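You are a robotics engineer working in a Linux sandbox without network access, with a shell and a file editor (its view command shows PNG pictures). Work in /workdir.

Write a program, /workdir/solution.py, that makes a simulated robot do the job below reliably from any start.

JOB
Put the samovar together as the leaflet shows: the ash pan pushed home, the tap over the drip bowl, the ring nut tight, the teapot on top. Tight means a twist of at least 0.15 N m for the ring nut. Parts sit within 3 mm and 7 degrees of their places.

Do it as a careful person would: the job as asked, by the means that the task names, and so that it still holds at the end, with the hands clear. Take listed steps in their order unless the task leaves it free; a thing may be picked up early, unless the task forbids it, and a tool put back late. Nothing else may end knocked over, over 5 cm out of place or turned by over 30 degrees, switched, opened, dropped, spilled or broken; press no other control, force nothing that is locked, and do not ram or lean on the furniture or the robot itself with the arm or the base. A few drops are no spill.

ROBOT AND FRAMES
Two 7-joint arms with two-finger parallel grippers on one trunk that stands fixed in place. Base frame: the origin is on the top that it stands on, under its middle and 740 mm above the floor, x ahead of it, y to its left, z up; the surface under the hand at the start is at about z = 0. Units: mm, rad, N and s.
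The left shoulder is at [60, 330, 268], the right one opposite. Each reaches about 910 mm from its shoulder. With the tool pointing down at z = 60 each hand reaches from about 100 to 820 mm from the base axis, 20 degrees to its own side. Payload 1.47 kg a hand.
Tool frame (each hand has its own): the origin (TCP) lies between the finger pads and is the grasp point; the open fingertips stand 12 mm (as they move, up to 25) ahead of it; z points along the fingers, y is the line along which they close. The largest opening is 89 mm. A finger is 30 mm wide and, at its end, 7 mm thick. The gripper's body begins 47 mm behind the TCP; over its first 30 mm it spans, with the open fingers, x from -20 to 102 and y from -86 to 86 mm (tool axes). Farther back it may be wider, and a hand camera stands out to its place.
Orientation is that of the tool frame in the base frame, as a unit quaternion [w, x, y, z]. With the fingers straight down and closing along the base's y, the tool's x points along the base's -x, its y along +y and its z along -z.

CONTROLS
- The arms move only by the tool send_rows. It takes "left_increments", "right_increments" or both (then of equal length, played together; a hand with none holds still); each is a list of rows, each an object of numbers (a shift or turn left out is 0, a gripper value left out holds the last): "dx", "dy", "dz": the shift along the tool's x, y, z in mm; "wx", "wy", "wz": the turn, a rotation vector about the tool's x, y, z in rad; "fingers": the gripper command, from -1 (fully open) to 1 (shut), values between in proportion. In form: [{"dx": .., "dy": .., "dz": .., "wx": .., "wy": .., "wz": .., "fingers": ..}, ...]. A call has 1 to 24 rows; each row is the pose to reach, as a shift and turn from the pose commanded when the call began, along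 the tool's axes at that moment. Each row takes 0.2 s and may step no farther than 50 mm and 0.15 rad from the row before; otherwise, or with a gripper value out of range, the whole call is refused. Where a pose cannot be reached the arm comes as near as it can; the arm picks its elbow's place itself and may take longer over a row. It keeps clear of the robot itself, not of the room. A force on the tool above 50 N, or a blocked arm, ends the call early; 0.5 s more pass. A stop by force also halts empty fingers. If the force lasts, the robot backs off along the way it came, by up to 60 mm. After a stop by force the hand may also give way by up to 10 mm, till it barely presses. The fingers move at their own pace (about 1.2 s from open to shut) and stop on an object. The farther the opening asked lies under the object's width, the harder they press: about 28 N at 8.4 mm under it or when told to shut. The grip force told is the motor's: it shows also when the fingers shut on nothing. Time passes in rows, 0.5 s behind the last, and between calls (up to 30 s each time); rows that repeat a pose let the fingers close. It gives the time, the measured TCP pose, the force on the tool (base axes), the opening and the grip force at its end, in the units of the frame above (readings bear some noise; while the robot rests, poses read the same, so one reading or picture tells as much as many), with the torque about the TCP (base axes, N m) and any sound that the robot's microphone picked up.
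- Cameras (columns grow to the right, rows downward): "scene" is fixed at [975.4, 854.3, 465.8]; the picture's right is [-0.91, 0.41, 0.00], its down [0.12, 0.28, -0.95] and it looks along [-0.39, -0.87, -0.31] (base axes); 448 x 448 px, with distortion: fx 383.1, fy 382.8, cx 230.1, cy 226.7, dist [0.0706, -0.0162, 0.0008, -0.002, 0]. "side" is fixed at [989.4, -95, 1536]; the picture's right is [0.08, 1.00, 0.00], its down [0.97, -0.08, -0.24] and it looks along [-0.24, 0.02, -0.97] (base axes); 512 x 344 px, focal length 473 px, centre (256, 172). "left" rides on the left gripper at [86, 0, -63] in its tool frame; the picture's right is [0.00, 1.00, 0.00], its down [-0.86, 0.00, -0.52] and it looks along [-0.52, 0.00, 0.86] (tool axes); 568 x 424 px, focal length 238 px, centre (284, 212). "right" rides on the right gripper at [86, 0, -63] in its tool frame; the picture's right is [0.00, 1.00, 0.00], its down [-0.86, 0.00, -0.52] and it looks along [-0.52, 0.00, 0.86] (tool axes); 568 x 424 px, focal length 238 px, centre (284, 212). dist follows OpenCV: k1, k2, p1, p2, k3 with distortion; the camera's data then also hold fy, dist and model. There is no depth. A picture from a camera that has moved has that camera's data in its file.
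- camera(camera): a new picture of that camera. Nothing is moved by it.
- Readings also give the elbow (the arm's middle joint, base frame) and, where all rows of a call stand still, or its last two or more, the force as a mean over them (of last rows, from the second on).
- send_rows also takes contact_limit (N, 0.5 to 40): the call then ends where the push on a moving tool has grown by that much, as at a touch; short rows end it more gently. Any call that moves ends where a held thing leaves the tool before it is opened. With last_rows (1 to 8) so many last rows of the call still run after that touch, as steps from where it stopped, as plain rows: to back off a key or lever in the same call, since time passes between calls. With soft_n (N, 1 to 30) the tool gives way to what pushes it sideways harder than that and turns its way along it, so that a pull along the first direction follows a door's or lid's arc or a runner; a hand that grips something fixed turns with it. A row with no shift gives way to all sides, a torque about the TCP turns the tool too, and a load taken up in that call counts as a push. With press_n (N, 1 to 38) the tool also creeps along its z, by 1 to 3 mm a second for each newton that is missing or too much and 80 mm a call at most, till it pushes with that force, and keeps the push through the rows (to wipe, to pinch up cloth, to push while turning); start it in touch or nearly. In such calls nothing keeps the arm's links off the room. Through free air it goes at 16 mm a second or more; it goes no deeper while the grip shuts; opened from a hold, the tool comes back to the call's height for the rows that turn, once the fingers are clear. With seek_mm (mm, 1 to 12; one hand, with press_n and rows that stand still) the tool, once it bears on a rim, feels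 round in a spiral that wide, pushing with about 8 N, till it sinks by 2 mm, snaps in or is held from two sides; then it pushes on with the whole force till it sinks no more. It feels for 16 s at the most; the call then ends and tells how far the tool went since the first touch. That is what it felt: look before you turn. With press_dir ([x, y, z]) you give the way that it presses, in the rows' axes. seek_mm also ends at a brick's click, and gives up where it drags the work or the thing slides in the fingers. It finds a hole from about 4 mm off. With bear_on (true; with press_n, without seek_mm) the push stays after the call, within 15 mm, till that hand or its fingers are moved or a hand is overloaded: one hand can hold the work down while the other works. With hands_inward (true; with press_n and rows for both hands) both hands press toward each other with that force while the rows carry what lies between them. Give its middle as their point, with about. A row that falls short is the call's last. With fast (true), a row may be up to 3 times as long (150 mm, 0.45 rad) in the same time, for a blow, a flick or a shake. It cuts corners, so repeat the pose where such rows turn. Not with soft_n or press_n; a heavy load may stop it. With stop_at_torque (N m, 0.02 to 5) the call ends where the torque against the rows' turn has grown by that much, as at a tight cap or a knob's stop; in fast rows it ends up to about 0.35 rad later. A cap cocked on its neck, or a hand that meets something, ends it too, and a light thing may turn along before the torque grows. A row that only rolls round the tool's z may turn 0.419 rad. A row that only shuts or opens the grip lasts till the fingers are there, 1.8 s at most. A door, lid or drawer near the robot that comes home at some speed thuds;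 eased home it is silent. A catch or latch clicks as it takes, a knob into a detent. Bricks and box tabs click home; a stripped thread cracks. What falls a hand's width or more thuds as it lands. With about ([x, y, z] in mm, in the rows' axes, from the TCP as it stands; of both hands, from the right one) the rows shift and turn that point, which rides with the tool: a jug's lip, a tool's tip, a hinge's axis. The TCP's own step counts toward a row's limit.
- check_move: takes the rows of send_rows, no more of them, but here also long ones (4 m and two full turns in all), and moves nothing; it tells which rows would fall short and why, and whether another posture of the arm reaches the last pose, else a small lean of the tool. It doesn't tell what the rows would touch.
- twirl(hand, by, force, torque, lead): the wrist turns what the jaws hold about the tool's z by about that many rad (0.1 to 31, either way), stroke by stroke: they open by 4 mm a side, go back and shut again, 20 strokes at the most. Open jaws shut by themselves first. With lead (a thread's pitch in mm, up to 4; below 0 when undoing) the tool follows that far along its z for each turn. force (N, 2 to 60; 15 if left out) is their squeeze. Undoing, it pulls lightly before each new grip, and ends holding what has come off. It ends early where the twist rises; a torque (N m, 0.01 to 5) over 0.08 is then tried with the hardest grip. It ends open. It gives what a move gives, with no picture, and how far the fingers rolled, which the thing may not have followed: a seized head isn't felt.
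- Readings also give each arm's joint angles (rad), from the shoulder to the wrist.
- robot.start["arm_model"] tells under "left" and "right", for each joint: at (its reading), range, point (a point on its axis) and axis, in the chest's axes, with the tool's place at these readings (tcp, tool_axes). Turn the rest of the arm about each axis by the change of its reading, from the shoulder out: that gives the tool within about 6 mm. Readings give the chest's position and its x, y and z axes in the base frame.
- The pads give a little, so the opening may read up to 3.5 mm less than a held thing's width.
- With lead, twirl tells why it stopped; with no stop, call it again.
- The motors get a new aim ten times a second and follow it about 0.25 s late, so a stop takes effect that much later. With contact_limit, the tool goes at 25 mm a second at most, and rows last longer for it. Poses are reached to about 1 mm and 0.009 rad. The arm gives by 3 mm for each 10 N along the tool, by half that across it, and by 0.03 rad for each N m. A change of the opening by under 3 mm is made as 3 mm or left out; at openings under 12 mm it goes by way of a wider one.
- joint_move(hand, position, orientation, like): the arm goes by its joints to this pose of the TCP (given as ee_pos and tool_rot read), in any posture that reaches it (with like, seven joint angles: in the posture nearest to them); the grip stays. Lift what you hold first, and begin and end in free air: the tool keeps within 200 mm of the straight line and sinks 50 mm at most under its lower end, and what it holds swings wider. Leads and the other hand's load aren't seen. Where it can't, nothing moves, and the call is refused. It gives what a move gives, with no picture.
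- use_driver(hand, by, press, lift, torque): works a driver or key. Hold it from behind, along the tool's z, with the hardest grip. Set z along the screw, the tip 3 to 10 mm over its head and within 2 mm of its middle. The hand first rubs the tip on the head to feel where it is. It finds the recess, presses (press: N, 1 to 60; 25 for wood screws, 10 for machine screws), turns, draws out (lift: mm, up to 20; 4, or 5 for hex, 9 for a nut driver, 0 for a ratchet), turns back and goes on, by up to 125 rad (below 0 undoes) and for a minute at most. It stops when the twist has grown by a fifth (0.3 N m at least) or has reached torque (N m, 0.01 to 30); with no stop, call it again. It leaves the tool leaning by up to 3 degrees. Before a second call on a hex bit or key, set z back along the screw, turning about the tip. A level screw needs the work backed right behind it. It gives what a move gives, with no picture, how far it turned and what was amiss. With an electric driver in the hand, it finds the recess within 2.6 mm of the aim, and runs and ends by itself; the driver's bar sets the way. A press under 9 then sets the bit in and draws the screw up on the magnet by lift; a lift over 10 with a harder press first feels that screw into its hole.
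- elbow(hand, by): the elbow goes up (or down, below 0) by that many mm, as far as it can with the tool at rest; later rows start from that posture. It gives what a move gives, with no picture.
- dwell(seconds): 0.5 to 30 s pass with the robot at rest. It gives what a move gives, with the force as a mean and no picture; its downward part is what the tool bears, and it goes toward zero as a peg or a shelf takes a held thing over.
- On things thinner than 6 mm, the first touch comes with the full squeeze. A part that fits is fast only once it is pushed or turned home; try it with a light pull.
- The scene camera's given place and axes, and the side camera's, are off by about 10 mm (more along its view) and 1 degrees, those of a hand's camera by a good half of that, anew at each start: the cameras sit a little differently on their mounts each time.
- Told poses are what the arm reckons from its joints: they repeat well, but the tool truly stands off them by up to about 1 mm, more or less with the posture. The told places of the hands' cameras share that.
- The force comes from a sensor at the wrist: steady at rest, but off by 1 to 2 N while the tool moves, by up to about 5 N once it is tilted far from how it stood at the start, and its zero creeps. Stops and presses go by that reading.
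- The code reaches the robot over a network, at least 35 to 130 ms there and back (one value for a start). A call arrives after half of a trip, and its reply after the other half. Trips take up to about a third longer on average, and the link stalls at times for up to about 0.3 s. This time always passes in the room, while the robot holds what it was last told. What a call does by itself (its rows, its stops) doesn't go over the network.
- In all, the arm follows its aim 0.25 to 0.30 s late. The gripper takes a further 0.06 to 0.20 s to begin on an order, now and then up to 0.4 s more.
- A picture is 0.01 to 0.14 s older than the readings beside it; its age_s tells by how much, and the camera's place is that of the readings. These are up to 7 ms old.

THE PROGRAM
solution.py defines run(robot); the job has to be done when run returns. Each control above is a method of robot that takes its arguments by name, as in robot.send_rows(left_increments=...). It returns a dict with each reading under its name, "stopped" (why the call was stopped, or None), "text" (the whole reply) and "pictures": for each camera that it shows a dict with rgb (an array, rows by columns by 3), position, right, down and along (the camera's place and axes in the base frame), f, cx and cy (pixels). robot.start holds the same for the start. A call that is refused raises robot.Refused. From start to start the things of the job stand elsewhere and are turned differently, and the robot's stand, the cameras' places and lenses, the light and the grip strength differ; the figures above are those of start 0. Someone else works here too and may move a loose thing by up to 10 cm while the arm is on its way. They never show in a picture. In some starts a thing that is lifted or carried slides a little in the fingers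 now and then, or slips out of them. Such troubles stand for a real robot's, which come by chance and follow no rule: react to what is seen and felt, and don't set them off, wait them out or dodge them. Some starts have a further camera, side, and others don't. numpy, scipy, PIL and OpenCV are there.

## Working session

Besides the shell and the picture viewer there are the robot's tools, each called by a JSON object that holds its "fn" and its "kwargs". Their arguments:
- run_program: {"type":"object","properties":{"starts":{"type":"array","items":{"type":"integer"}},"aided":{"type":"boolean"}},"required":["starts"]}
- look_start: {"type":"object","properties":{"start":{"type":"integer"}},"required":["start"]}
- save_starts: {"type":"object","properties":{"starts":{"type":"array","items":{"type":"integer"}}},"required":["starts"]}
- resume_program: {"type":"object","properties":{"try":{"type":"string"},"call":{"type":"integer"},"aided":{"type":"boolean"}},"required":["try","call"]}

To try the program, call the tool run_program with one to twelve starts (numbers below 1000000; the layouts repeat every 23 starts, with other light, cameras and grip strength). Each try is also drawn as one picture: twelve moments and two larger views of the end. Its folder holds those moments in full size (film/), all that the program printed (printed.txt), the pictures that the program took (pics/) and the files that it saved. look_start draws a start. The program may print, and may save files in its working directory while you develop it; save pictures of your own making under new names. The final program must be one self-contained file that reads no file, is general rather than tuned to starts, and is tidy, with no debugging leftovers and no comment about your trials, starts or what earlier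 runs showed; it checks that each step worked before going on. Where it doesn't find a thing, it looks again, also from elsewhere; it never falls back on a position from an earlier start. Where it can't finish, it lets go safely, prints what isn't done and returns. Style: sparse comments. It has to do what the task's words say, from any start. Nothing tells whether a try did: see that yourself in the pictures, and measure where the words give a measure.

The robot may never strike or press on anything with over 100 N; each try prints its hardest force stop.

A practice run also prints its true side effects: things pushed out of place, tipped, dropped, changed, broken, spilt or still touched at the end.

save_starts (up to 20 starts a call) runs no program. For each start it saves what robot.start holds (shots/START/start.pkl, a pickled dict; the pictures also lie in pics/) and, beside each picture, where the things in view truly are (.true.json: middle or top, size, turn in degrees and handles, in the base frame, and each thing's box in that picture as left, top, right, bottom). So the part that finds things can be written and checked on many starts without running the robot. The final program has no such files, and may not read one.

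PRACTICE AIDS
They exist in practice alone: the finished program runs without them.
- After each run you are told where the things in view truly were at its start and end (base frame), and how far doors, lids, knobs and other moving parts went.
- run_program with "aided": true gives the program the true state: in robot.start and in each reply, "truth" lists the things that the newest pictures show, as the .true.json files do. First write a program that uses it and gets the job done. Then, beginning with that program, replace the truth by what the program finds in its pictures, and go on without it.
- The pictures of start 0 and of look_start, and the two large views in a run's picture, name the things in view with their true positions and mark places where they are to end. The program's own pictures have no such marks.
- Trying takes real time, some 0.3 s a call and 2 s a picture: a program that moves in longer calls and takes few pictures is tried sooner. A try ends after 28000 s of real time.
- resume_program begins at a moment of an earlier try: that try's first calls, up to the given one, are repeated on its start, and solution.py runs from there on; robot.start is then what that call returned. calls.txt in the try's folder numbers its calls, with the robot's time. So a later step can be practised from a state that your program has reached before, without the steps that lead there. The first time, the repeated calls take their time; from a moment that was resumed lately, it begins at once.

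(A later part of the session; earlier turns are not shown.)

```bash
cd /workdir; cat src/a_*.py src/b_*.py src/c_*.py
```

```text
"""Assemble the samovar in the leaflet's order.

Parts are found by fitting their outlines to hand-camera pictures, grips and
paths are chosen with a model of the arms and the table, and each part is
lowered by feel and checked before the next one is taken.
"""
from contextlib import contextmanager, suppress
from functools import partial
from itertools import combinations, islice, product

import cv2
import numpy as np
from scipy.optimize import least_squares, linear_sum_assignment
from scipy.sparse.csgraph import dijkstra
from scipy.spatial.transform import Rotation

HANDS = ('left', 'right')
UP = np.array([0., 0., 1.])
rad = np.radians
norm = np.linalg.norm


# ---------------------------------------------------------------- frames

def frame(p=(0, 0, 0), R=None):
    T = np.eye(4)
    T[:3, 3] = p
    if R is not None:
        T[:3, :3] = R
    return T


def turn(v):
    return Rotation.from_rotvec(v).as_matrix()


def turn_of(R):
    return Rotation.from_matrix(R).as_rotvec()


def about_z(a):
    return turn([0, 0, a])


def about_y(a):
    return turn([0, a, 0])


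def inv(T):
    return frame(-T[:3, :3].T @ T[:3, 3], T[:3, :3].T)


def apply(T, p):
    return np.asarray(p, float) @ T[:3, :3].T + T[:3, 3]


def shifted(T, d):
    T = np.array(T)
    T[..., :3, 3] += d
    return T


def unit(v):
    return v / np.maximum(norm(v, axis=-1, keepdims=True), 1e-9)


def wrap(a):
    return (a + np.pi) % (2 * np.pi) - np.pi


def yaw_of(T):
    return np.arctan2(T[1, 0] - T[0, 1], T[0, 0] + T[1, 1])


def tilt_of(T):
    return np.arccos(np.clip(T[2, 2], -1, 1))


def upright(p, yaw=0.):
    return frame(p, about_z(yaw))


def hand_axes(heading, pitch):
    """Tool axes with the camera toward `heading` and the fingers leaning that way by `pitch`."""
    return about_z(heading) @ about_y(-pitch) @ np.diag([1., -1., -1.])


def between(A, B, t):
    return frame(A[:3, 3] + t * (B[:3, 3] - A[:3, 3]), A[:3, :3] @ turn(t * turn_of(A[:3, :3].T @ B[:3, :3])))


# ---------------------------------------------------------------- arms

# link, place on the upstretched arm (x, z from the shoulder), radius
ARM_BALLS = [(2, 0, 90, 60), (2, 0, 150, 60), (2, 10, 200, 60), (2, 30, 245, 64), (2, 52, 293, 76), (3, 0, 320, 66),
             (4, -25, 390, 60), (4, -25, 460, 60), (4, -25, 530, 60), (4, -25, 590, 64), (4, -25, 636, 72),
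             (5, -101, 620, 58), (5, -101, 675, 54), (5, -101, 722, 48)]


class Arm:
    """Batched kinematics of one arm."""

    def __init__(self, model, chest):
        self.limits = np.array(model['range'])
        self.origin = np.array(model['at'])
        self.axis = unit(np.array(model['axis']) @ chest[:3, :3].T)
        self.point = apply(chest, model['point'])
        u, _, v = np.linalg.svd(np.array(model['tool_axes']).T)
        self.tool = chest @ frame(model['tcp'], u @ v)
        self.cross = np.array([np.cross(np.eye(3), a) for a in self.axis])
        self.shoulder = self.point[0]
        self.sense = np.sign(self.axis[0, 2])
        straight = self.links(np.zeros((1, 7)))[0]
        self.carrier = [link for link, *_ in ARM_BALLS]
        self.radii = np.array([r for *_, r in ARM_BALLS])
        self.spots = np.array([[*apply(inv(straight[link]), self.shoulder + (x, 0, z)), 1]
                               for link, x, z, _ in ARM_BALLS])

    def links(self, q):
        d = q - self.origin
        M = np.zeros(d.shape + (4, 4))
        M[..., :3, :3] = (np.eye(3) + np.sin(d)[..., None, None] * self.cross
                          + (1 - np.cos(d))[..., None, None] * (self.cross @ self.cross))
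        M[..., :3, 3] = self.point - np.einsum('njab,jb->nja', M[..., :3, :3], self.point)
        M[..., 3, 3] = 1
        for j in range(1, 7):
            M[:, j] = M[:, j - 1] @ M[:, j]
        return M

    def pose(self, q):
        return self.links(np.atleast_2d(q))[:, 6] @ self.tool

    def balls(self, q):
        return np.einsum('nkab,kb->nka', self.links(np.atleast_2d(q))[:, self.carrier, :3], self.spots)

    def solve(self, T, seed=None):
        """Elbow-up joint angles for the poses T, and whether each pose is reached."""
        T = np.asarray(T).reshape(-1, 4, 4)
        if seed is None:
            w = T[:, :3, 3] - 247 * T[:, :3, 2] - self.shoulder
            q = np.tile([0., 0.2, 0., 1.6, 0., 1.2, 0.], (len(T), 1))
            q[:, 0] = self.sense * np.arctan2(w[:, 1], w[:, 0])
            D = self.pose(q)[:, :3, :3].transpose(0, 2, 1) @ T[:, :3, :3]
            q[:, 6] = self.sense * np.arctan2(D[:, 1, 0] - D[:, 0, 1], D[:, 0, 0] + D[:, 1, 1])
        else:
            q = np.array(np.broadcast_to(seed, (len(T), 7)), float)
        ease = np.diag([0, 0, 2., 0, .25, 0, 0])
        for _ in range(22):
            M = self.links(q)
            now = M[:, 6] @ self.tool
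            a = np.einsum('njab,jb->nja', M[..., :3, :3], self.axis)
            p = np.einsum('njab,jb->nja', M[..., :3, :3], self.point) + M[..., :3, 3]
            J = np.concatenate([np.cross(a, now[:, None, :3, 3] - p), 200 * a], 2)
            e = np.c_[T[:, :3, 3] - now[:, :3, 3], 200 * turn_of(T[:, :3, :3] @ now[:, :3, :3].transpose(0, 2, 1))]
            miss = norm(e, axis=1)
            H = J @ J.transpose(0, 2, 1) + ease + (.2 + 15 * miss)[:, None, None] * np.eye(7)
            step = np.linalg.solve(H, J @ e[..., None] - (q @ ease)[..., None])[..., 0]
            q += step / np.maximum(1, abs(step).max(1, keepdims=True) / .5)
            q[:, :6] = np.clip(q[:, :6], self.limits[:6, 0] + .05, self.limits[:6, 1] - .05)
            q[:, 3] = np.maximum(q[:, 3], .5)
        q[:, 6] = wrap(q[:, 6])
        return q, (miss < 1) & (abs(q[:, 6]) < self.limits[6, 1] - .08)


# ---------------------------------------------------------------- solids

class Solid:
    """A counter-clockwise polygon, swept into a body by a subclass and set at `place` in its part."""

    def __init__(self, polygon, place=None, drawn=True):
        self.a = np.array(polygon, float)
        if np.sum(self.a[:, 0] * np.roll(self.a[:, 1], -1) - self.a[:, 1] * np.roll(self.a[:, 0], -1)) < 0:
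            self.a = self.a[::-1]
        self.d = np.roll(self.a, -1, 0) - self.a
        self.length = norm(self.d, axis=1)
        self.normal = unit(self.d[:, ::-1] * [1, -1])
        self.before = np.roll(self.normal, 1, 0)
        self.sharp = (self.normal * self.before).sum(1) < .8
        self.place = np.eye(4) if place is None else place
        self.back = inv(self.place)
        self.drawn = drawn

    def flat_distance(self, p, sides=slice(None)):
        w = p[:, None] - self.a
        t = np.clip((w * self.d).sum(2) / self.length ** 2, 0, 1)
        gap = norm(w - t[..., None] * self.d, axis=2)[:, sides].min(1)
        crosses = (w[..., 1] >= 0) != (w[..., 1] >= self.d[:, 1])
        left = (self.d[:, 0] * w[..., 1] - self.d[:, 1] * w[..., 0]) * self.d[:, 1] > 0
        return np.where((crosses & left).sum(1) % 2, -gap, gap)


def spread(length, step):
    n = max(1, int(round(length / step)))
    return (np.arange(n) + .5) / n


def within(p, bounds, reach):
    return np.maximum(bounds[0] - p, p - bounds[1]).max(-1) < reach


def ring_points(r, z, angle):
    return np.stack(np.broadcast_arrays(r * np.cos(angle), r * np.sin(angle), z), -1)


class Lathe(Solid):
    """The polygon (radius, height) turned about z."""

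    def __init__(self, polygon, place=None, drawn=True):
        super().__init__(polygon, place, drawn)
        r, top = self.a.max(0)
        self.bounds = np.array([[-r, -r, self.a[:, 1].min()], [r, r, top]])

    def distance(self, p):
        off_axis = (self.a[:, 0] > 0) | (self.d[:, 0] != 0)
        return self.flat_distance(np.c_[np.hypot(p[:, 0], p[:, 1]) + 1e-6, p[:, 2]], off_axis)

    def hits(self, p, ray):
        dz = np.where(abs(self.d[:, 1]) < 1e-3, 1e-3, self.d[:, 1])
        k = self.d[:, 0] / dz
        r, dr = self.a[:, 0] + k * (p[:, 2:] - self.a[:, 1]), k * ray[:, 2:]
        a = (ray[:, :2] ** 2).sum(1)[:, None] - dr ** 2 + 1e-9
        b = (p[:, :2] * ray[:, :2]).sum(1)[:, None] - r * dr
        root = b * b - a * ((p[:, :2] ** 2).sum(1)[:, None] - r * r)
        hit = False
        for sign in (-1, 1):
            t = (-b + sign * np.sqrt(abs(root))) / a
            along = (p[:, 2:] + t * ray[:, 2:] - self.a[:, 1]) / dz
            hit = hit | (root > 0) & (t > 0) & (t < 1) & (along >= 0) & (along <= 1)
        return hit.any(1)

    def outline(self, eye, step):
        """Points, tangents, outward normals and silhouette flags of the edges seen from the eye."""
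        reach, toward = np.hypot(eye[0], eye[1]) + 1e-6, np.arctan2(eye[1], eye[0])
        for (r, z), d, n, m, sharp, size in zip(self.a, self.d, self.normal, self.before, self.sharp, self.length):
            if r > 0:
                angle = 2 * np.pi * spread(2 * np.pi * r, step)
                out = reach * np.cos(angle - toward) - r
                rim = (n[0] * out + n[1] * (eye[2] - z) > 0) != (m[0] * out + m[1] * (eye[2] - z) > 0)
                angle, rim = angle[rim | sharp], rim[rim | sharp]
                yield (ring_points(r, z, angle), ring_points(1, 0, angle + np.pi / 2),
                       ring_points(*unit(n + m), angle), rim)
            if n[0] > .05 and size > step / 2 and abs(cos := (r - n[1] * (eye[2] - z) / n[0]) / reach) < 1:
                t = spread(size, step)
                for angle in toward + np.arccos(cos) * np.array([[-1], [1]]) * np.ones(len(t)):
                    yield (ring_points(r + t * d[0], z + t * d[1], angle), ring_points(*d / size, angle),
                           ring_points(*n, angle), t > 0)

    def surface(self, step):
        for (r, z), d, n, size in zip(self.a, self.d, self.normal, self.length):
            for t in spread(size, step) if r > 0 or d[0] else ():
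                angle = 2 * np.pi * spread(2 * np.pi * (r + t * d[0]), step)
                yield ring_points(r + t * d[0], z + t * d[1], angle), ring_points(*n, angle)


class Prism(Solid):
    """The polygon (x, y) drawn up from z = low to z = high."""

    def __init__(self, polygon, low, high, place=None, drawn=True):
        super().__init__(polygon, place, drawn)
        self.low, self.high = low, high
        self.bounds = np.array([[*self.a.min(0), low], [*self.a.max(0), high]])

    def distance(self, p):
        d = np.c_[self.flat_distance(p[:, :2]), np.maximum(self.low - p[:, 2], p[:, 2] - self.high)]
        return norm(np.maximum(d, 0), axis=1) + np.minimum(d.max(1), 0)

    def hits(self, p, ray):
        n = np.r_[np.c_[self.normal, 0 * self.length], [UP, -UP]]
        room = np.r_[(self.normal * self.a).sum(1), self.high, -self.low] - p @ n.T
        rate = ray @ n.T + 1e-9
        t = room / rate
        return np.where(rate < 0, t, 0).max(1) < np.minimum(np.where(rate > 0, t, 1).min(1), 1)

    def outline(self, eye, step):
        for a, d, n, m, sharp, size in zip(self.a, self.d, self.normal, self.before, self.sharp, self.length):
            faces = n @ (eye[:2] - a) > 0
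            t = spread(size, step)[:, None]
            for z, up in ((self.low, -1), (self.high, 1)) if size > step / 2 else ():
                yield (np.c_[a + t * d, z + 0 * t], np.r_[d / size, 0] + 0 * t, np.r_[n, up] * .7 + 0 * t,
                       np.full(len(t), faces != (up * (eye[2] - z) > 0)))
            rim = faces != (m @ (eye[:2] - a) > 0)
            if (sharp or rim) and self.high - self.low > step / 2:
                t = spread(self.high - self.low, step)[:, None]
                yield (np.c_[a + 0 * t, self.low + t * (self.high - self.low)], UP + 0 * t,
                       np.r_[unit(n + m), 0] + 0 * t, np.full(len(t), rim))

    def surface(self, step):
        for a, d, n, size in zip(self.a, self.d, self.normal, self.length):
            t = spread(size, step)[:, None]
            for z in self.low + (self.high - self.low) * spread(self.high - self.low, step):
                yield np.c_[a + t * d, z + 0 * t], np.r_[n, 0] + 0 * t
        low, span = self.a.min(0), np.ptp(self.a, axis=0)
        grid = np.stack(np.meshgrid(spread(span[0], step), spread(span[1], step)), -1).reshape(-1, 2) * span + low
        grid = grid[self.flat_distance(grid) < 0]
        for z, up in ((self.low, -UP), (self.high, UP)):
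            yield np.c_[grid, np.full(len(grid), z)], np.tile(up, (len(grid), 1))


def box(x0, x1, y0, y1, z0, z1, drawn=True):
    return Prism([(x0, y0), (x1, y0), (x1, y1), (x0, y1)], z0, z1, drawn=drawn)


def tube(inner, outer, low, high, x=0, y=0, drawn=True):
    return Lathe([(inner, low), (outer, low), (outer, high), (inner, high)], frame([x, y, 0]), drawn)


def rod(a, b, r0, r1=None, drawn=True):
    """A round bar; only its long sides count as edges."""
    d = np.subtract(b, a, dtype=float)
    place = frame(a, Rotation.align_vectors([d], [UP])[0].as_matrix())
    bar = Lathe([(0, 0), (r0, 0), (r1 or r0, norm(d)), (0, norm(d))], place, drawn)
    bar.sharp[:] = False
    return bar


class Shape:
    """Solids in one frame, each with the name of its material."""

    def __init__(self, step=5, **by_material):
        self.solids = [s for group in by_material.values() for s in group]
        skin = [(apply(s.place, p), n @ s.place[:3, :3].T, np.full(len(p), name))
                for name, group in by_material.items() for s in group for p, n in s.surface(step)]
        self.skin, self.facing, self.material = map(np.concatenate, zip(*skin))
        self.bounds = np.array([self.skin.min(0) - 3, self.skin.max(0) + 3])
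        self.centre = self.bounds.mean(0)
        self.radius = norm(self.skin - self.centre, axis=1).max() + 3

    def distance(self, p, reach):
        """The signed distance of each point, or its reach where it lies farther off."""
        found = np.array(reach, float)
        for s in self.solids:
            q = apply(s.back, p)
            near = within(q, s.bounds, found.clip(0))
            if near.any():
                found[near] = np.minimum(found[near], s.distance(q[near]))
        return found

    def hides(self, p, eye):
        hidden = np.zeros(len(p), bool)
        ray = eye - p
        t = np.clip(((self.centre - p) * ray).sum(1) / (ray * ray).sum(1), 0, 1)
        near = norm(p + t[:, None] * ray - self.centre, axis=1) < self.radius
        for s in self.solids if near.any() else ():
            q = apply(s.back, p[near])
            hidden[near] |= s.hits(q, apply(s.back, eye) - q)
        return hidden

    def outline(self, eye, step):
        """The edge points that the shape itself doesn't hide, with tangents and weights."""
        found = [(apply(s.place, p), t @ s.place[:3, :3].T, n @ s.place[:3, :3].T, rim)
                 for s in self.solids if s.drawn for p, t, n, rim in s.outline(apply(s.back, eye), step)]
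        p, t, n, rim = map(np.concatenate, zip(*found))
        seen = ~self.hides(p + .4 * n, eye)
        return p[seen], t[seen], np.where(rim[seen], 1, .6)


# ---------------------------------------------------------------- gripper

WIDEST = 88.7
MOUNT = frame([86.35, 0, -63.2], about_y(-.5437) @ about_z(np.pi / 2))


def linkage(width):
    sin = (width / 2 - 8.94) / 55
    return sin, np.sqrt(1 - sin ** 2)


def fingertip(width):
    return 55 * linkage(width)[1] - 30


def gripper_balls(width):
    """The gripper as balls (x, y, z, radius) in the tool frame."""
    (sin, cos), tip = linkage(width), fingertip(width)
    side = [(x, width / 2 + 4, tip - z, 4) for x in (-12, -4, 4, 12) for z in (4, 11, 18)]
    side += [(x, width / 2 + 6.5, tip - z, 6.5) for x in (-10, 0, 10) for z in (26, 36)]
    side += [(x, y + along * sin + out * cos, z + along * cos - out * sin, 9) for x in (-7, 7)
             for y, z, along, out in ((20, -76, 55, 0), (20, -76, 35, 0), (35, -91, 55, 0), (35, -91, 47, 16),
                                      (35, -91, 28, 14))]
    side += [(0, 10, -67, 21), (0, 31, -67, 21), (0, 22, -95, 31), (0, 16, -125, 37)]
    camera = [(86, 0, -63, 19), (72, 0, -77, 9), (60, 0, -89, 9), (48, 0, -102, 9)]
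    return np.r_[side, np.multiply(side, [1, -1, 1, 1]), camera]


def gripper_corners(width):
    """Corner points of the blocks that stand in the hand camera's picture."""
    tip = fingertip(width)
    blocks = [((-15, 18), (0, 8), (-30, 0)), ((-15, 18), (0, 14), (-45, -18)), ((-15, 12), (0, 30), (-70, -42))]
    corners = [np.array(list(product(*block))) + [0, width / 2, tip] for block in blocks]
    body = np.array(list(product((-22, 22), (-55, 55), (-60, -45))), float)
    return corners + [c * [1, -1, 1] for c in corners] + [body]


def pinches(point, depth, width, headings, pitches):
    """Tool poses that take a band of that depth, with the fingers reaching down to `point`."""
    pad = np.array(list(product(np.linspace(-16, 16, 33), [0], fingertip(width) - np.arange(36))))
    poses = []
    for heading, pitch in product(rad(headings), rad(pitches)):
        R = hand_axes(heading, pitch)
        p = pad @ R.T
        low = p[:, 2].min()
        poses.append(frame(np.subtract(point, [*p[p[:, 2] < low + depth, :2].mean(0), low]), R))
    return poses


# ---------------------------------------------------------------- parts

ROUND = 24
FALLEN = .9
SIDEWAYS = frame(R=[[0, 0, 1], [1, 0, 0], [0, 1, 0]])
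PITCHES = (-60, -45, -30, -15, 0, 15, 30, 45, 60)


class Setback(Exception):
    """A step didn't work out."""


class Part:
    """A thing on the table. A loose part belongs `at` a point of the part it goes `on`, coming from `entry`."""

    def __init__(self, name, shape, turns=ROUND, on=None, at=(0, 0, 0), entry=(0, 0, 0), grips=(), width=0, lying=None,
                 gape=22, squeeze=10, margin=4, drop=0, play=(0,), push=(5, 6), short=2.5, leeway=2.8, sight=None):
        self.name, self.shape, self.turns = name, shape, turns
        self.on, self.at, self.entry = on, np.array(at, float), np.array(entry, float)
        self.holds = (width, grips), lying or (width, grips)
        self.gape, self.squeeze, self.margin, self.drop, self.play = gape, squeeze, margin, drop, rad(play)
        self.push, self.short, self.leeway = push, short, leeway
        self.sight = shape.centre if sight is None else sight
        self.pose, self.placed, self.lost, self.tried = None, False, False, []
        cells = np.unique((shape.skin // (4 + shape.radius / 10)).astype(int), axis=0, return_index=True)[1]
        self.balls = np.c_[shape.skin[cells], np.full(len(cells), 2)]
        self.suit_grips()

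    def suit_grips(self):
        """Choose between the grips for it standing and for it lying."""
        self.width, grips = self.holds[self.pose is not None and bool(tilt_of(self.pose) > FALLEN)]
        self.grips, self.opening = np.reshape(grips, (-1, 4, 4)), min(self.width + self.gape, WIDEST)

    def awkwardness(self):
        cost = 2.5 * np.arctan2(self.grips[:, 2, 0], -self.grips[:, 2, 2]) ** 2
        # a loop handle wants the whole pad, and the camera a view of the pot
        return 5 * cost + 1.2 * (self.grips[:, 1, 0] > 0) if self.name == 'teapot' else cost

    def twins(self, T):
        return np.array([T @ upright((0, 0, 0), 2 * np.pi * k / self.turns) for k in range(self.turns)])

    def centre(self):
        return apply(self.pose, self.shape.centre)

    def home(self):
        guide = self.on
        while guide.turns > 1:
            guide = guide.on
        return upright(apply(self.on.pose, self.at), yaw_of(guide.pose))

    def nearest_home(self):
        """Its place, turned as little from its present pose as its symmetry allows."""
        if self.turns == ROUND:
            return upright(self.home()[:3, 3], yaw_of(self.pose))
        return max(self.twins(self.home()), key=lambda T: T[:3, 0] @ self.pose[:3, 0])

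    def count_placed(self):
        self.pose, self.placed, self.lost = self.nearest_home(), True, False

    def missed(self, how):
        self.placed, self.lost = False, True
        return Setback(f'the {self.name} {how}')

    def lead_in(self):
        """Where the hand lets go of it, and the way from there back to where it is free."""
        home = self.home()
        return raised(home, self.drop), home[:3, :3] @ self.entry - self.drop * UP


def bodies(parts):
    return [(part.shape, part.pose) for part in parts]


def make_base():
    half = [(-54.5, 58), (-51, 66.5), (-42.5, 70), (56, 70), (132, 41), (140, 29.5)]
    return Part('samovar base', Shape(
        brass=[Prism(half + [(x, -y) for x, y in half[::-1]], 0, 7.5), box(-39, 39, -39, 39, 40.5, 44),
               box(31.5, 35.5, -36, 36, 7.5, 40.5), box(-35.5, -31.5, -36, 36, 7.5, 40.5),
               box(-31.5, 31.5, -36, -33, 7.5, 40.5, False), tube(0, 27, 44, 75, drawn=False),
               tube(0, 35.5, 75, 80), tube(22, 24.5, 7.5, 9.5, x=103.3)],
        copper=[Lathe([(16.5, 80), (19.75, 80), (19.75, 253.7), (16.5, 256.5)])]), turns=1, margin=1, sight=(30, 0, 90), width=40,
        grips=pinches((0, 0, 228), 28, 40, range(0, 360, 15), (0, 15, 30)))


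def make_tank(base):
    bar = [(0, -28.5), (6, -28.5), (8.2, -12), (8.2, 12), (6, 28.5), (0, 28.5)]
    wall = [(22.5, 0), (36, 0), (55, 25), (64, 50), (64, 118), (59.5, 118), (59.5, 50), (52, 26), (37, 9), (22.5, 9)]
    tap = [(0, 9.5), (4.2, 9.5), (5.4, 19.5), (10, 23.7), (10, 47), (7.5, 47), (7.5, 24), (0, 24)]
    stays = [rod((19 * x, 59 * y, 92), (24 * x, 98 * y, 96.5), 3) for x, y in product((-1, 1), repeat=2)]
    grips = [upright((0, 0, 0), a) @ G for a in np.arange(24) * np.pi / 12
             for G in pinches((61.7, 0, 88), 30, 4.5, (90, -90), (30, 45, 60))]
    return Part('samovar tank', Shape(
        steel=[Lathe(wall)], brass=[Lathe(tap, frame([100, 0, 0])), rod((58, 0, 33.5), (91, 0, 33.5), 4.8), *stays],
        dark=[Lathe(bar, frame([0, y, 96.5]) @ SIDEWAYS) for y in (-98, 98)]),
        turns=1, on=base, at=(0, 0, 88), entry=(0, 0, 168), grips=grips, width=9.5, gape=16, push=(9, 12), short=10)


def make_key(tank):
    head = [(4.5, 27), (11.8, 39.5), (11.8, 42.5), (2.8, 52)]
    edgewise = [frame(R=about_y(-np.pi / 2)) @ G for low in (-4, -2)
                for G in pinches((41, 0, low), 7, 23.6, (0, 180), PITCHES[1:-1])]
    return Part('tap key', Shape(
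        brass=[Lathe([(0, 0), (5, 0), (5.5, 24), (7.5, 24), (7.5, 27), (0, 27)])],
        dark=[Prism(head + [(-y, z) for y, z in head[::-1]], -3, 3, SIDEWAYS)]),
        turns=2, on=tank, at=(100.3, 0, 23), entry=(0, 0, 24), drop=6, push=(3, 3.5), short=4,
        play=(0, -15, 15, -30, 30, -45, 45), width=6, grips=pinches((0, 0, 39), 11, 6, [90], PITCHES),
        lying=(23.6, edgewise))


def make_teapot(crown):
    body = [(0, 0), (30.8, 0), (30.8, 2), (39.3, 14), (46.5, 31), (43, 46), (34.5, 57), (27.3, 64), (27.3, 66),
            (24, 66), (23.5, 62), (38, 48), (43, 31), (38, 17), (26, 5.5), (0, 5.5)]
    loop = [(0, 40, 50.5), (0, 65, 52), (0, 72, 38), (0, 65, 27), (0, 42, 22)]
    return Part('teapot', Shape(china=[
        Lathe(body), rod((0, -42, 25), (0, -60, 40), 7, 5.5), rod((0, -60, 40), (0, -72, 61.5), 5.5, 4),
        *(rod(a, b, 4.5) for a, b in zip(loop, loop[1:]))]),
        turns=1, on=crown, at=(0, 0, 32.5), entry=(0, 0, 7.5), width=9, gape=20, short=4.5, leeway=1.8,
        grips=pinches((0, 66, 25), 30, 9, (90, -90), PITCHES))


def make_parts():
    """The base and the loose parts in the leaflet's order."""
    base = make_base()
    pan = Part('ash pan', Shape(
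        black=[box(-28, 28, -32.5, 33, 0, 24)], brass=[box(-33.5, 33.5, 33, 36, 0, 33.5), box(-5, 5, 36, 58, 3, 6)],
        dark=[Lathe([(0, 7), (7.3, 7), (7.3, 27.5), (5, 30), (0, 30)], frame([0, 58.5, 0]))]),
        turns=1, on=base, at=(0, 3.3, 7.5), entry=(0, 65.5, 0), width=14.5, gape=20, push=(2.5, 6),
        grips=pinches((0, 66, 10), 18, 14.5, (90, -90), (-22, -15, -9, -4, 4, 9, 15, 30))
        + pinches((0, 58.5, 10), 18, 14.5, (75, 90, 105, -75, -90, -105), PITCHES))
    bowl = Part('drip bowl', Shape(copper=[Lathe(
        [(0, 0), (20.5, 0), (20.5, 4.5), (27, 14), (28.9, 32), (25.9, 32), (25.4, 14), (17.3, 4), (0, 4)])]),
        on=base, at=(103.7, 0, 7.5), entry=(0, 0, 3), width=57, grips=pinches((0, 0, 16), 16, 57, [0], PITCHES))
    ring = Part('sealing ring', Shape(rubber=[tube(21.3, 30, 0, 8)]), on=base, at=(0, 0, 80), entry=(0, 0, 176),
                width=60, squeeze=6, drop=135, short=10, grips=pinches((0, 0, 1), 7, 60, [0], PITCHES))
    tank = make_tank(base)
    key = make_key(tank)
    knob = [(0, 10), (7.2, 10), (7.2, 28), (5.5, 29.5), (0, 29.5)]
    lid = Part('tank lid', Shape(
        brass=[Lathe([(57, 0), (59, 0), (59, 5.5), (65, 5.5), (65, 8), (34, 18), (30, 22), (21.5, 22), (21.5, 17),
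                      (57, 5)])], dark=[Lathe(knob, frame([0, y, 0])) for y in (-52, 52)]),
        turns=2, on=tank, at=(0, 0, 112.5), entry=(0, 0, 50), width=14.4, gape=14, short=4,
        grips=pinches((0, 52, 19), 10, 14.4, (0, 180), PITCHES))
    nut = Part('ring nut', Shape(copper=[tube(20.8, 27.8, 0, 18)]), on=base, at=(0, 0, 222), entry=(0, 0, 34),
               width=55.5, short=16, grips=pinches((0, 0, 5), 13, 55.5, [0], PITCHES))
    crown = Part('crown', Shape(brass=[Lathe(
        [(22.2, 0), (24.8, 0), (24.8, 21), (37, 32.5), (37.8, 40), (35, 40), (33.3, 32.5), (24.3, 32.5), (22.2, 24)])]),
        on=base, at=(0, 0, 240), entry=(0, 0, 16), width=75.5, short=6,
        grips=pinches((0, 0, 24), 16, 75.5, [0], PITCHES))
    teapot = make_teapot(crown)
    infuser = Part('infuser', Shape(steel=[Lathe(
        [(0, 0), (19.5, 0), (22, 36), (27, 36), (27, 46), (22.5, 46), (18.8, 1.5), (0, 1.5)])]),
        on=teapot, at=(0, 0, 30.5), entry=(0, 0, 36), width=54, short=6,
        grips=pinches((0, 0, 37), 9, 54, [0], PITCHES))
    cap = Part('teapot lid', Shape(
        china=[Lathe([(0, 0), (20, 0), (20, 7), (26.8, 7), (26.8, 10), (18, 17), (5, 23), (0, 23)])],
        brass=[Lathe([(0, 23), (3, 23), (3, 25), (7, 30), (7, 37), (1.5, 43), (0, 43)])]),
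        on=infuser, at=(0, 0, 39.5), entry=(0, 0, 7), width=14, short=4.5,
        grips=pinches((0, 0, 25), 12, 14, [0], PITCHES))
    return base, [pan, bowl, ring, tank, key, lid, nut, crown, teapot, infuser, cap]


def make_fixtures():
    board = Part('board', Shape(25, wood=[box(-165, 165, -430, 430, 0, 12)]), turns=2, margin=0)
    edgewise = upright((0, 0, 0), -np.pi / 2) @ SIDEWAYS
    leaflet = Part('leaflet', Shape(25, china=[Prism([(-96, 0), (96, 0), (-55, 265)], -210, 210, edgewise)]),
                   turns=1, margin=12)
    stand = Part('key stand', Shape(wood=[tube(5.5, 12, 0, 16)]), at=(108, -222, 12))
    return board, leaflet, stand
```

```bash
cd /workdir; cat src/d_*.py src/e_*.py
```

```text
# ---------------------------------------------------------------- pictures

# usual tones and their scatter
COLOURS = {'dark': [(.27, .27, 3.95), (.14, .2, .35)], 'black': [(.18, .14, 3.5), (.14, .16, .45)],
           'brass': [(.3, .8, 4.7), (.17, .25, .8)], 'copper': [(.62, .48, 4.55), (.2, .22, .8)],
           'china': [(.08, .11, 5.25), (.1, .11, .45)], 'steel': [(.08, .12, 4.9), (.1, .11, .8)],
           'rubber': [(.82, .28, 4.7), (.25, .16, .6)], 'wood': [(.25, .33, 4.8), (.12, .12, .45)]}


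def blur(image, sigma):
    return cv2.GaussianBlur(image, (0, 0), sigma)


def sample(image, u):
    flat = u.reshape(-1, 2).astype(np.float32)
    grid = np.resize(flat, (len(flat) // 1024 + 1, 1024, 2))
    found = cv2.remap(image, grid, None, cv2.INTER_LINEAR).reshape((-1,) + image.shape[2:])
    return found[:len(flat)].reshape(u.shape[:-1] + image.shape[2:])


def across(u, ahead):
    return unit(ahead - u)[..., ::-1] * [1, -1]


def edge_tensor(rgb, mask):
    grey = rgb.mean(2)
    mixed = np.dstack([grey, blur(rgb @ np.float32([[1, 0], [-1, .8], [0, -.8]]), .7)])
    scale = (mask / (8 * blur(grey, 3) + 240))[..., None]
    gx, gy = cv2.Sobel(mixed, -1, 1, 0) * scale, cv2.Sobel(mixed, -1, 0, 1) * scale
    return np.dstack([(gx * gx).sum(2), (gx * gy).sum(2), (gy * gy).sum(2)])


def contrast(J, n):
    """How much more the picture changes along n than across it."""
    along = J[..., 0] * n[..., 0] ** 2 + 2 * J[..., 1] * n[..., 0] * n[..., 1] + J[..., 2] * n[..., 1] ** 2
    return np.maximum(np.sqrt(abs(along)) - 1.5 * np.sqrt(abs(J[..., 0] + J[..., 2] - along)), 0)


def edginess(change):
    return change ** 2 / (change ** 2 + .025 ** 2)


def tones(rgb):
    """Log ratios of red to green and green to blue, and log brightness."""
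    c = np.log(rgb + 8)
    return np.stack([c[..., 0] - c[..., 1], c[..., 1] - c[..., 2], c.mean(-1)], -1)


def likeness(tone, material):
    usual, scatter = np.float32(COLOURS[material])
    return np.exp(-.5 * (((tone - usual) / scatter) ** 2).sum(-1))


class View:
    """A picture with its camera's pose; `cover` lists corner points of what blocks its sight."""

    def __init__(self, picture, pose, cover=()):
        self.eye, self.back = pose[:3, 3], inv(pose)
        self.focal, self.middle = picture['f'], np.array([picture['cx'], picture['cy']]) - .5
        self.rgb, rgb = picture['rgb'], blur(picture['rgb'].astype(np.float32), .6)
        self.open = np.zeros(rgb.shape[:2], np.uint8)
        self.open[3:-3, 3:-3] = 255
        for corners in cover:
            cv2.fillConvexPoly(self.open, cv2.convexHull(self.project(corners).round().astype(np.int32)), 0)
        self.open = cv2.erode(self.open, np.ones((5, 5)))
        self.tensor, self.load = edge_tensor(rgb, self.open > 0), []

    def colours(self, p):
        return sample(blur(self.rgb.astype(np.float32), .6), self.project(p))

    def project(self, p):
        c = apply(self.back, p)
        return c[..., :2] / np.maximum(c[..., 2:], 1) * self.focal + self.middle

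    def features(self):
        """Sight lines to distinctive spots, and what these look like."""
        spots, looks = cv2.SIFT_create(900, contrastThreshold=.015).detectAndCompute(self.rgb[..., 1], self.open)
        u = (np.reshape([spot.pt for spot in spots], (-1, 2)) - self.middle) / self.focal
        return unit(np.c_[u, np.ones(len(u))] @ self.back[:3, :3]), looks

    def shows(self, p):
        return (sample(self.open, self.project(p)) == 255) & (apply(self.back, p)[..., 2] > 10)

    def edges(self, p, tangent, blurred):
        """For model edge points: image normals, offsets to the picture's edges and how sure these are."""
        u = self.project(p)
        n = across(u, self.project(p + .1 * tangent))
        steps = int(5 * blurred) + 4
        offset = np.arange(-steps, steps + 1) * .5
        e = contrast(sample(self.tensor, u[:, None] + offset[:, None] * n[:, None]), n[:, None])
        before, here, after = e[:, :-2], e[:, 1:-1], e[:, 2:]
        offset = offset[1:-1] + .25 * ((after - before) / np.maximum(2 * here - before - after, 1e-6)).clip(-1, 1)
        pull = ((here > before) & (here >= after)) * edginess(here) * np.exp(-.5 * (offset / blurred) ** 2)
        share = pull ** 2 / ((pull ** 2).sum(1, keepdims=True) + 1e-9)
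        return n, (share * offset).sum(1), pull.max(1)

    def outline(self, shape, T, others=()):
        step = np.clip(3 * norm(apply(T, shape.centre) - self.eye) / self.focal, 1.5, 6)
        p, tangent, weight = shape.outline(apply(inv(T), self.eye), step)
        p, tangent = apply(T, p), tangent @ T[:3, :3].T
        seen = self.shows(p)
        for other, pose in [*others, *self.load]:
            back = inv(pose)
            seen[seen] = ~other.hides(apply(back, p[seen] + .6 * unit(self.eye - p[seen])), apply(back, self.eye))
        return p[seen], tangent[seen], weight[seen]


def fit(bodies, views, others, give, blurs=(3, 2, 1.3, .8), focus=None):
    """The rigid motion, expected within `give`, that lays (shape, pose) pairs on the edges seen; and the match."""
    pivot = apply(bodies[0][1], bodies[0][0].centre) if focus is None else focus
    M, stiff, match = np.eye(4), 1 / np.square(give), 0
    for blurred in blurs:
        moved, back = [(shape, M @ T) for shape, T in bodies], inv(M)
        outlines = [[np.concatenate(a) for a in zip(*(view.outline(*body, others + moved[:k] + moved[k + 1:])
                                                      for k, body in enumerate(moved)))] for view in views]
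        for _ in range(4):
            centre, since = apply(M, pivot), M @ back
            H, b, found, total = np.diag(stiff), -stiff * np.r_[centre - pivot, turn_of(M[:3, :3])], 0, 5
            for view, (p, tangent, weight) in zip(views, outlines):
                if len(p):
                    p = apply(since, p)
                    if focus is not None:
                        weight = weight * 2 / (1 + (norm(p - centre, axis=1) / 35) ** 2)
                    n, offset, sure = view.edges(p, tangent @ since[:3, :3].T, blurred)
                    c = apply(view.back, p)
                    g = np.c_[n, -(n * c[:, :2]).sum(1) / c[:, 2]] * view.focal / c[:, 2:] @ view.back[:3, :3]
                    J = np.c_[g, np.cross(p - centre, g)]
                    w = weight * sure / (2 * blurred ** 2 + 2)
                    H, b = H + J.T * w @ J, b + J.T @ (w * offset)
                    found, total = found + weight @ sure, total + weight.sum()
            step = 1.3 * np.linalg.solve(H, b)
            M, match = frame(centre + step[:3], turn(step[3:])) @ frame(-centre) @ M, found / total
    return M, match


# ---------------------------------------------------------------- searching

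DIRECTIONS = 8
GRID = 3.5
BYTE = 250


class TopView:
    """A view turned to look straight down, as layers of edge directions and colours; rows run along x."""
    half = 230

    def __init__(self, view):
        self.eye, self.focal = view.eye, view.focal
        slope = np.arange(-self.half, self.half + 1) / view.focal
        rays = np.stack([*np.meshgrid(slope, slope, indexing='ij'), np.full((len(slope),) * 2, -1)], -1)
        rgb, shown = view.colours(view.eye + 100 * rays), view.shows(view.eye + 100 * rays)
        weight = np.float32(shown * (1 - norm(rays[..., :2], axis=2) / slope[-1]).clip(0, .5))
        tensor, tone = edge_tensor(rgb, shown), tones(rgb)

        def packed(layer, levelled):
            return np.int8(np.round(BYTE * weight * (layer - levelled * blur(layer, 14))))

        self.weight = np.int8(BYTE * weight)
        self.layers = {name: packed(likeness(tone, name), .3) for name in COLOURS}
        for k in range(DIRECTIONS):
            a = np.pi * k / DIRECTIONS
            edge = edginess(contrast(tensor, np.float32([np.cos(a), -np.sin(a)])))
            self.layers[k] = packed(blur(cv2.dilate(edge, np.ones((3, 3))), .7), .8)

    def read(self, layer, point, xs, ys):
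        scale = self.focal / max(self.eye[2] - point[2], 1)
        i, j = (((along + point[k] - self.eye[k]) * scale + self.half + .5).astype(int).clip(0, 2 * self.half)
                for k, along in enumerate((xs, ys)))
        return layer[i][:, j]


def thinned(items, count):
    return np.random.default_rng(0).permutation(len(items))[:count]


def marks(shape, T):
    """Points of the shape seen from above, each with the layer it should show in and its weight."""
    eye = apply(inv(T), apply(T, shape.centre) + 500 * UP)
    p, tangent, weight = shape.outline(eye, max(2, shape.radius / 10))
    tangent = tangent @ T[:3, :3].T
    k = np.round(np.arctan2(tangent[:, 1], tangent[:, 0]) / np.pi * DIRECTIONS).astype(int) % DIRECTIONS
    edges = thinned(p, 60)
    top = np.flatnonzero(shape.facing @ T[2, :3] > .3)
    top = top[~shape.hides(shape.skin[top] + .5 * shape.facing[top], eye)]
    top = top[thinned(top, 20)]
    return ([(apply(T, p[i]), k[i], weight[i] / weight[edges].sum()) for i in edges]
            + [(apply(T, shape.skin[i]), shape.material[i], .4 / len(top)) for i in top])


def scan(shape, stances, tops, area):
    """Slide each stance over the area (x from, x to, y from, y to); yields the poses that stand out, best first."""
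    xs, ys = np.arange(*area[:2], GRID), np.arange(*area[2:], GRID)
    best, which = np.zeros((len(xs), len(ys))), np.zeros((len(xs), len(ys)), int)
    for n, T in enumerate(stances):
        score, seen, spots = 0 * best, 0 * best + .4 * BYTE, marks(shape, T)
        for top in tops:
            near = tuple(slice(*np.searchsorted(along, top.eye[k] + np.array([-1, 1]) * (top.eye[2] + shape.radius)))
                         for k, along in enumerate((xs, ys)))
            x, y = xs[near[0]], ys[near[1]]
            score[near] += sum(np.float32(w) * top.read(top.layers[key], p, x, y) for p, key, w in spots)
            seen[near] += np.mean([top.read(top.weight, p, x, y) for p, *_ in spots[::8]], 0)
        which[score / seen > best] = n
        best = np.maximum(best, score / seen)
    while best.max() > 0:
        i, j = np.unravel_index(best.argmax(), best.shape)
        yield best[i, j], shifted(stances[which[i, j]], [xs[i], ys[j], 0])
        best[np.hypot(xs[:, None] - xs[i], ys - ys[j]) < 8 + shape.radius / 4] = 0


def resting(shape, R, floor):
    """The shape turned by R, with its middle over the origin and its lowest point on the floor."""
    return frame([*-(R @ shape.centre)[:2], floor - (shape.skin @ R[2]).min()], R)


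def stances(part, fallen=False):
    """Ways in which a part may stand on the board or lean over its edge; or else lie."""
    yaws = [about_z(a) for a in np.arange(0, 2 * np.pi / part.turns, np.pi / 12)]
    if fallen:
        rolls = yaws[::3]
        ways = [about_z(a) @ about_y(np.pi / 2) @ R for a in np.arange(16) * np.pi / 8 for R in rolls]
        return [resting(part.shape, R, 12) for R in ways + [about_y(np.pi) @ R for R in yaws]]
    leans = [turn(ring_points(.45, 0, k * np.pi / 2)) for k in range(4 * (part.turns == ROUND))]
    return [resting(part.shape, R, 12) for R in yaws] + [resting(part.shape, R, 0) for R in leans]


def variants(part, T, board):
    """The ways a part may stand on, beside or over the board's edge, or turned round, with its top where T has it."""
    if tilt_of(T) > FALLEN:
        return []
    shape, middle = part.shape, apply(inv(board.pose) @ T, part.shape.centre)[:2]
    outside = abs(middle) - board.shape.bounds[1, :2]
    k = outside.argmax()
    hinge, top = np.cross(UP, board.pose[:3, k] * np.sign(middle[k])), [*shape.centre[:2], shape.bounds[1, 2]]
    inner, outer = outside[k] < -.6 * shape.radius, outside[k] > .8 * shape.radius
    ways = [(0, 12)] if inner else [(0, 0)] if outer else [(0, 12), (0, 0), (.25, 0), (.55, 0)]
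    ways = [resting(shape, turn(lean * hinge) @ about_z(yaw_of(T)), floor) for lean, floor in ways]
    ways = [shifted(W, (apply(T, top) - apply(W, top)) * [1, 1, 0]) for W in ways]
    return ways + [W @ upright((0, 0, 0), np.pi) for W in ways if part.turns == 1]


def overlaps(part, T, other):
    """Whether the part at T would be in, over or under the other thing."""
    p = apply(inv(other.pose) @ T, part.balls[:, :3])
    eyes = apply(inv(other.pose), apply(T, part.shape.centre) + [2000 * UP, -2000 * UP])
    return np.mean(other.shape.hides(p, eyes[0]) | other.shape.hides(p, eyes[1])) > .3


def nearest_views(views, p, count):
    seeing = [view for view in views if view.shows(p + 15 * np.r_[np.eye(3), -np.eye(3)]).all()]
    return sorted(seeing, key=lambda view: norm((view.eye - p) * [1, 1, .5]))[:count]


def colour_match(shape, T, views):
    found = [0]
    for view in views:
        eye = apply(inv(T), view.eye)
        k = np.flatnonzero((unit(eye - shape.skin) * shape.facing).sum(1) > .4)
        k = k[thinned(k, 150)]
        k = k[~shape.hides(shape.skin[k] + .5 * shape.facing[k], eye) & view.shows(apply(T, shape.skin[k]))]
        tone = tones(view.colours(apply(T, shape.skin[k]))) if len(k) else []
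        found += [likeness(t, material) for t, material in zip(tone, shape.material[k])]
    return np.mean(found)


def shared_out(parts, found):
    """For each part one of its (rating, pose) pairs, such that no place is given twice and the sum is greatest."""
    places, offers = [], {}
    for i, part in enumerate(parts):
        for rating, T in sorted(found[i], key=lambda offer: offer[0]):
            p = apply(T, part.shape.centre)
            j = next((j for j, place in enumerate(places) if norm(place - p) < 28), len(places))
            places += [p] * (j == len(places))
            offers[i, j] = rating, T
    table = np.zeros((len(parts), len(parts) + len(places)))
    for key, (rating, _) in offers.items():
        table[key] = rating
    return [offers.get(key, (0, None)) for key in zip(*linear_sum_assignment(table, maximize=True))]


def matched_points(views):
    """Spots that two views show alike, placed where their sight lines cross."""
    found = [np.zeros((0, 3))]
    for (a, rays_a, looks_a), (b, rays_b, looks_b) in combinations([(v.eye, *v.features()) for v in views], 2):
        if 90 < norm(a - b) < 500 and min(len(rays_a), len(rays_b)) > 5:
            pairs = cv2.BFMatcher(crossCheck=True).match(looks_a, looks_b)
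            r, s = rays_a[[m.queryIdx for m in pairs]], rays_b[[m.trainIdx for m in pairs]]
            n = np.cross(r, s)
            reach = (np.cross(b - a, s) * n).sum(1) / ((n * n).sum(1) + 1e-9)
            found.append((a + reach[:, None] * r)[(abs(unit(n) @ (b - a)) < 3) & (norm(n, axis=1) > .2) & (reach > 0)])
    return np.concatenate(found)


def sloping_sheets(points):
    """The points and the upward normal of each sloping plane over the table, the fullest first."""
    points = points[(abs(points - [450, 0, 155]) < [450, 800, 125]).all(1)]
    points = points[np.unique(points // 8, axis=0, return_index=True)[1]]
    while len(points) > 15:
        a, b, c = points[np.random.default_rng(0).integers(len(points), size=(3, 6000))]
        on = [(abs((points - p) @ n) < 4) & (norm(points - p, axis=1) < 330) & (.35 < abs(n[2]) < .85)
              for p, n in zip(a, unit(np.cross(b - a, c - a)))]
        on = max(on, key=np.sum)
        if on.sum() < 10:
            return
        n = np.linalg.svd(points[on] - points[on].mean(0), full_matrices=False)[2][2]
        yield points[on], n * np.sign(n[2])
        points = points[~on]


def leaflet_poses(shape, points, normal):
    """Poses, standing or on its back, that put the leaflet's face into the plane of the points."""
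    standing = normal[2] < .6
    R = about_z(np.arctan2(normal[1], normal[0]) + (0 if standing else np.pi))
    R = R @ about_y(np.arccos(normal[2]) * (1 if standing else -1) - rad(60))
    lateral, slope = R[:, 1], np.cross(normal, R[:, 1])
    middle = points.mean(0) + lateral * np.mean(np.percentile((points - points.mean(0)) @ lateral, [2, 98]))
    T = frame(middle - R @ [20, 0, 132], R)
    T = shifted(T, slope / slope[2] * ((0 if standing else 6) - apply(T, shape.skin)[:, 2].min() + 5))
    return [shifted(T, d * lateral) for d in range(-90, 91, 18)]
```

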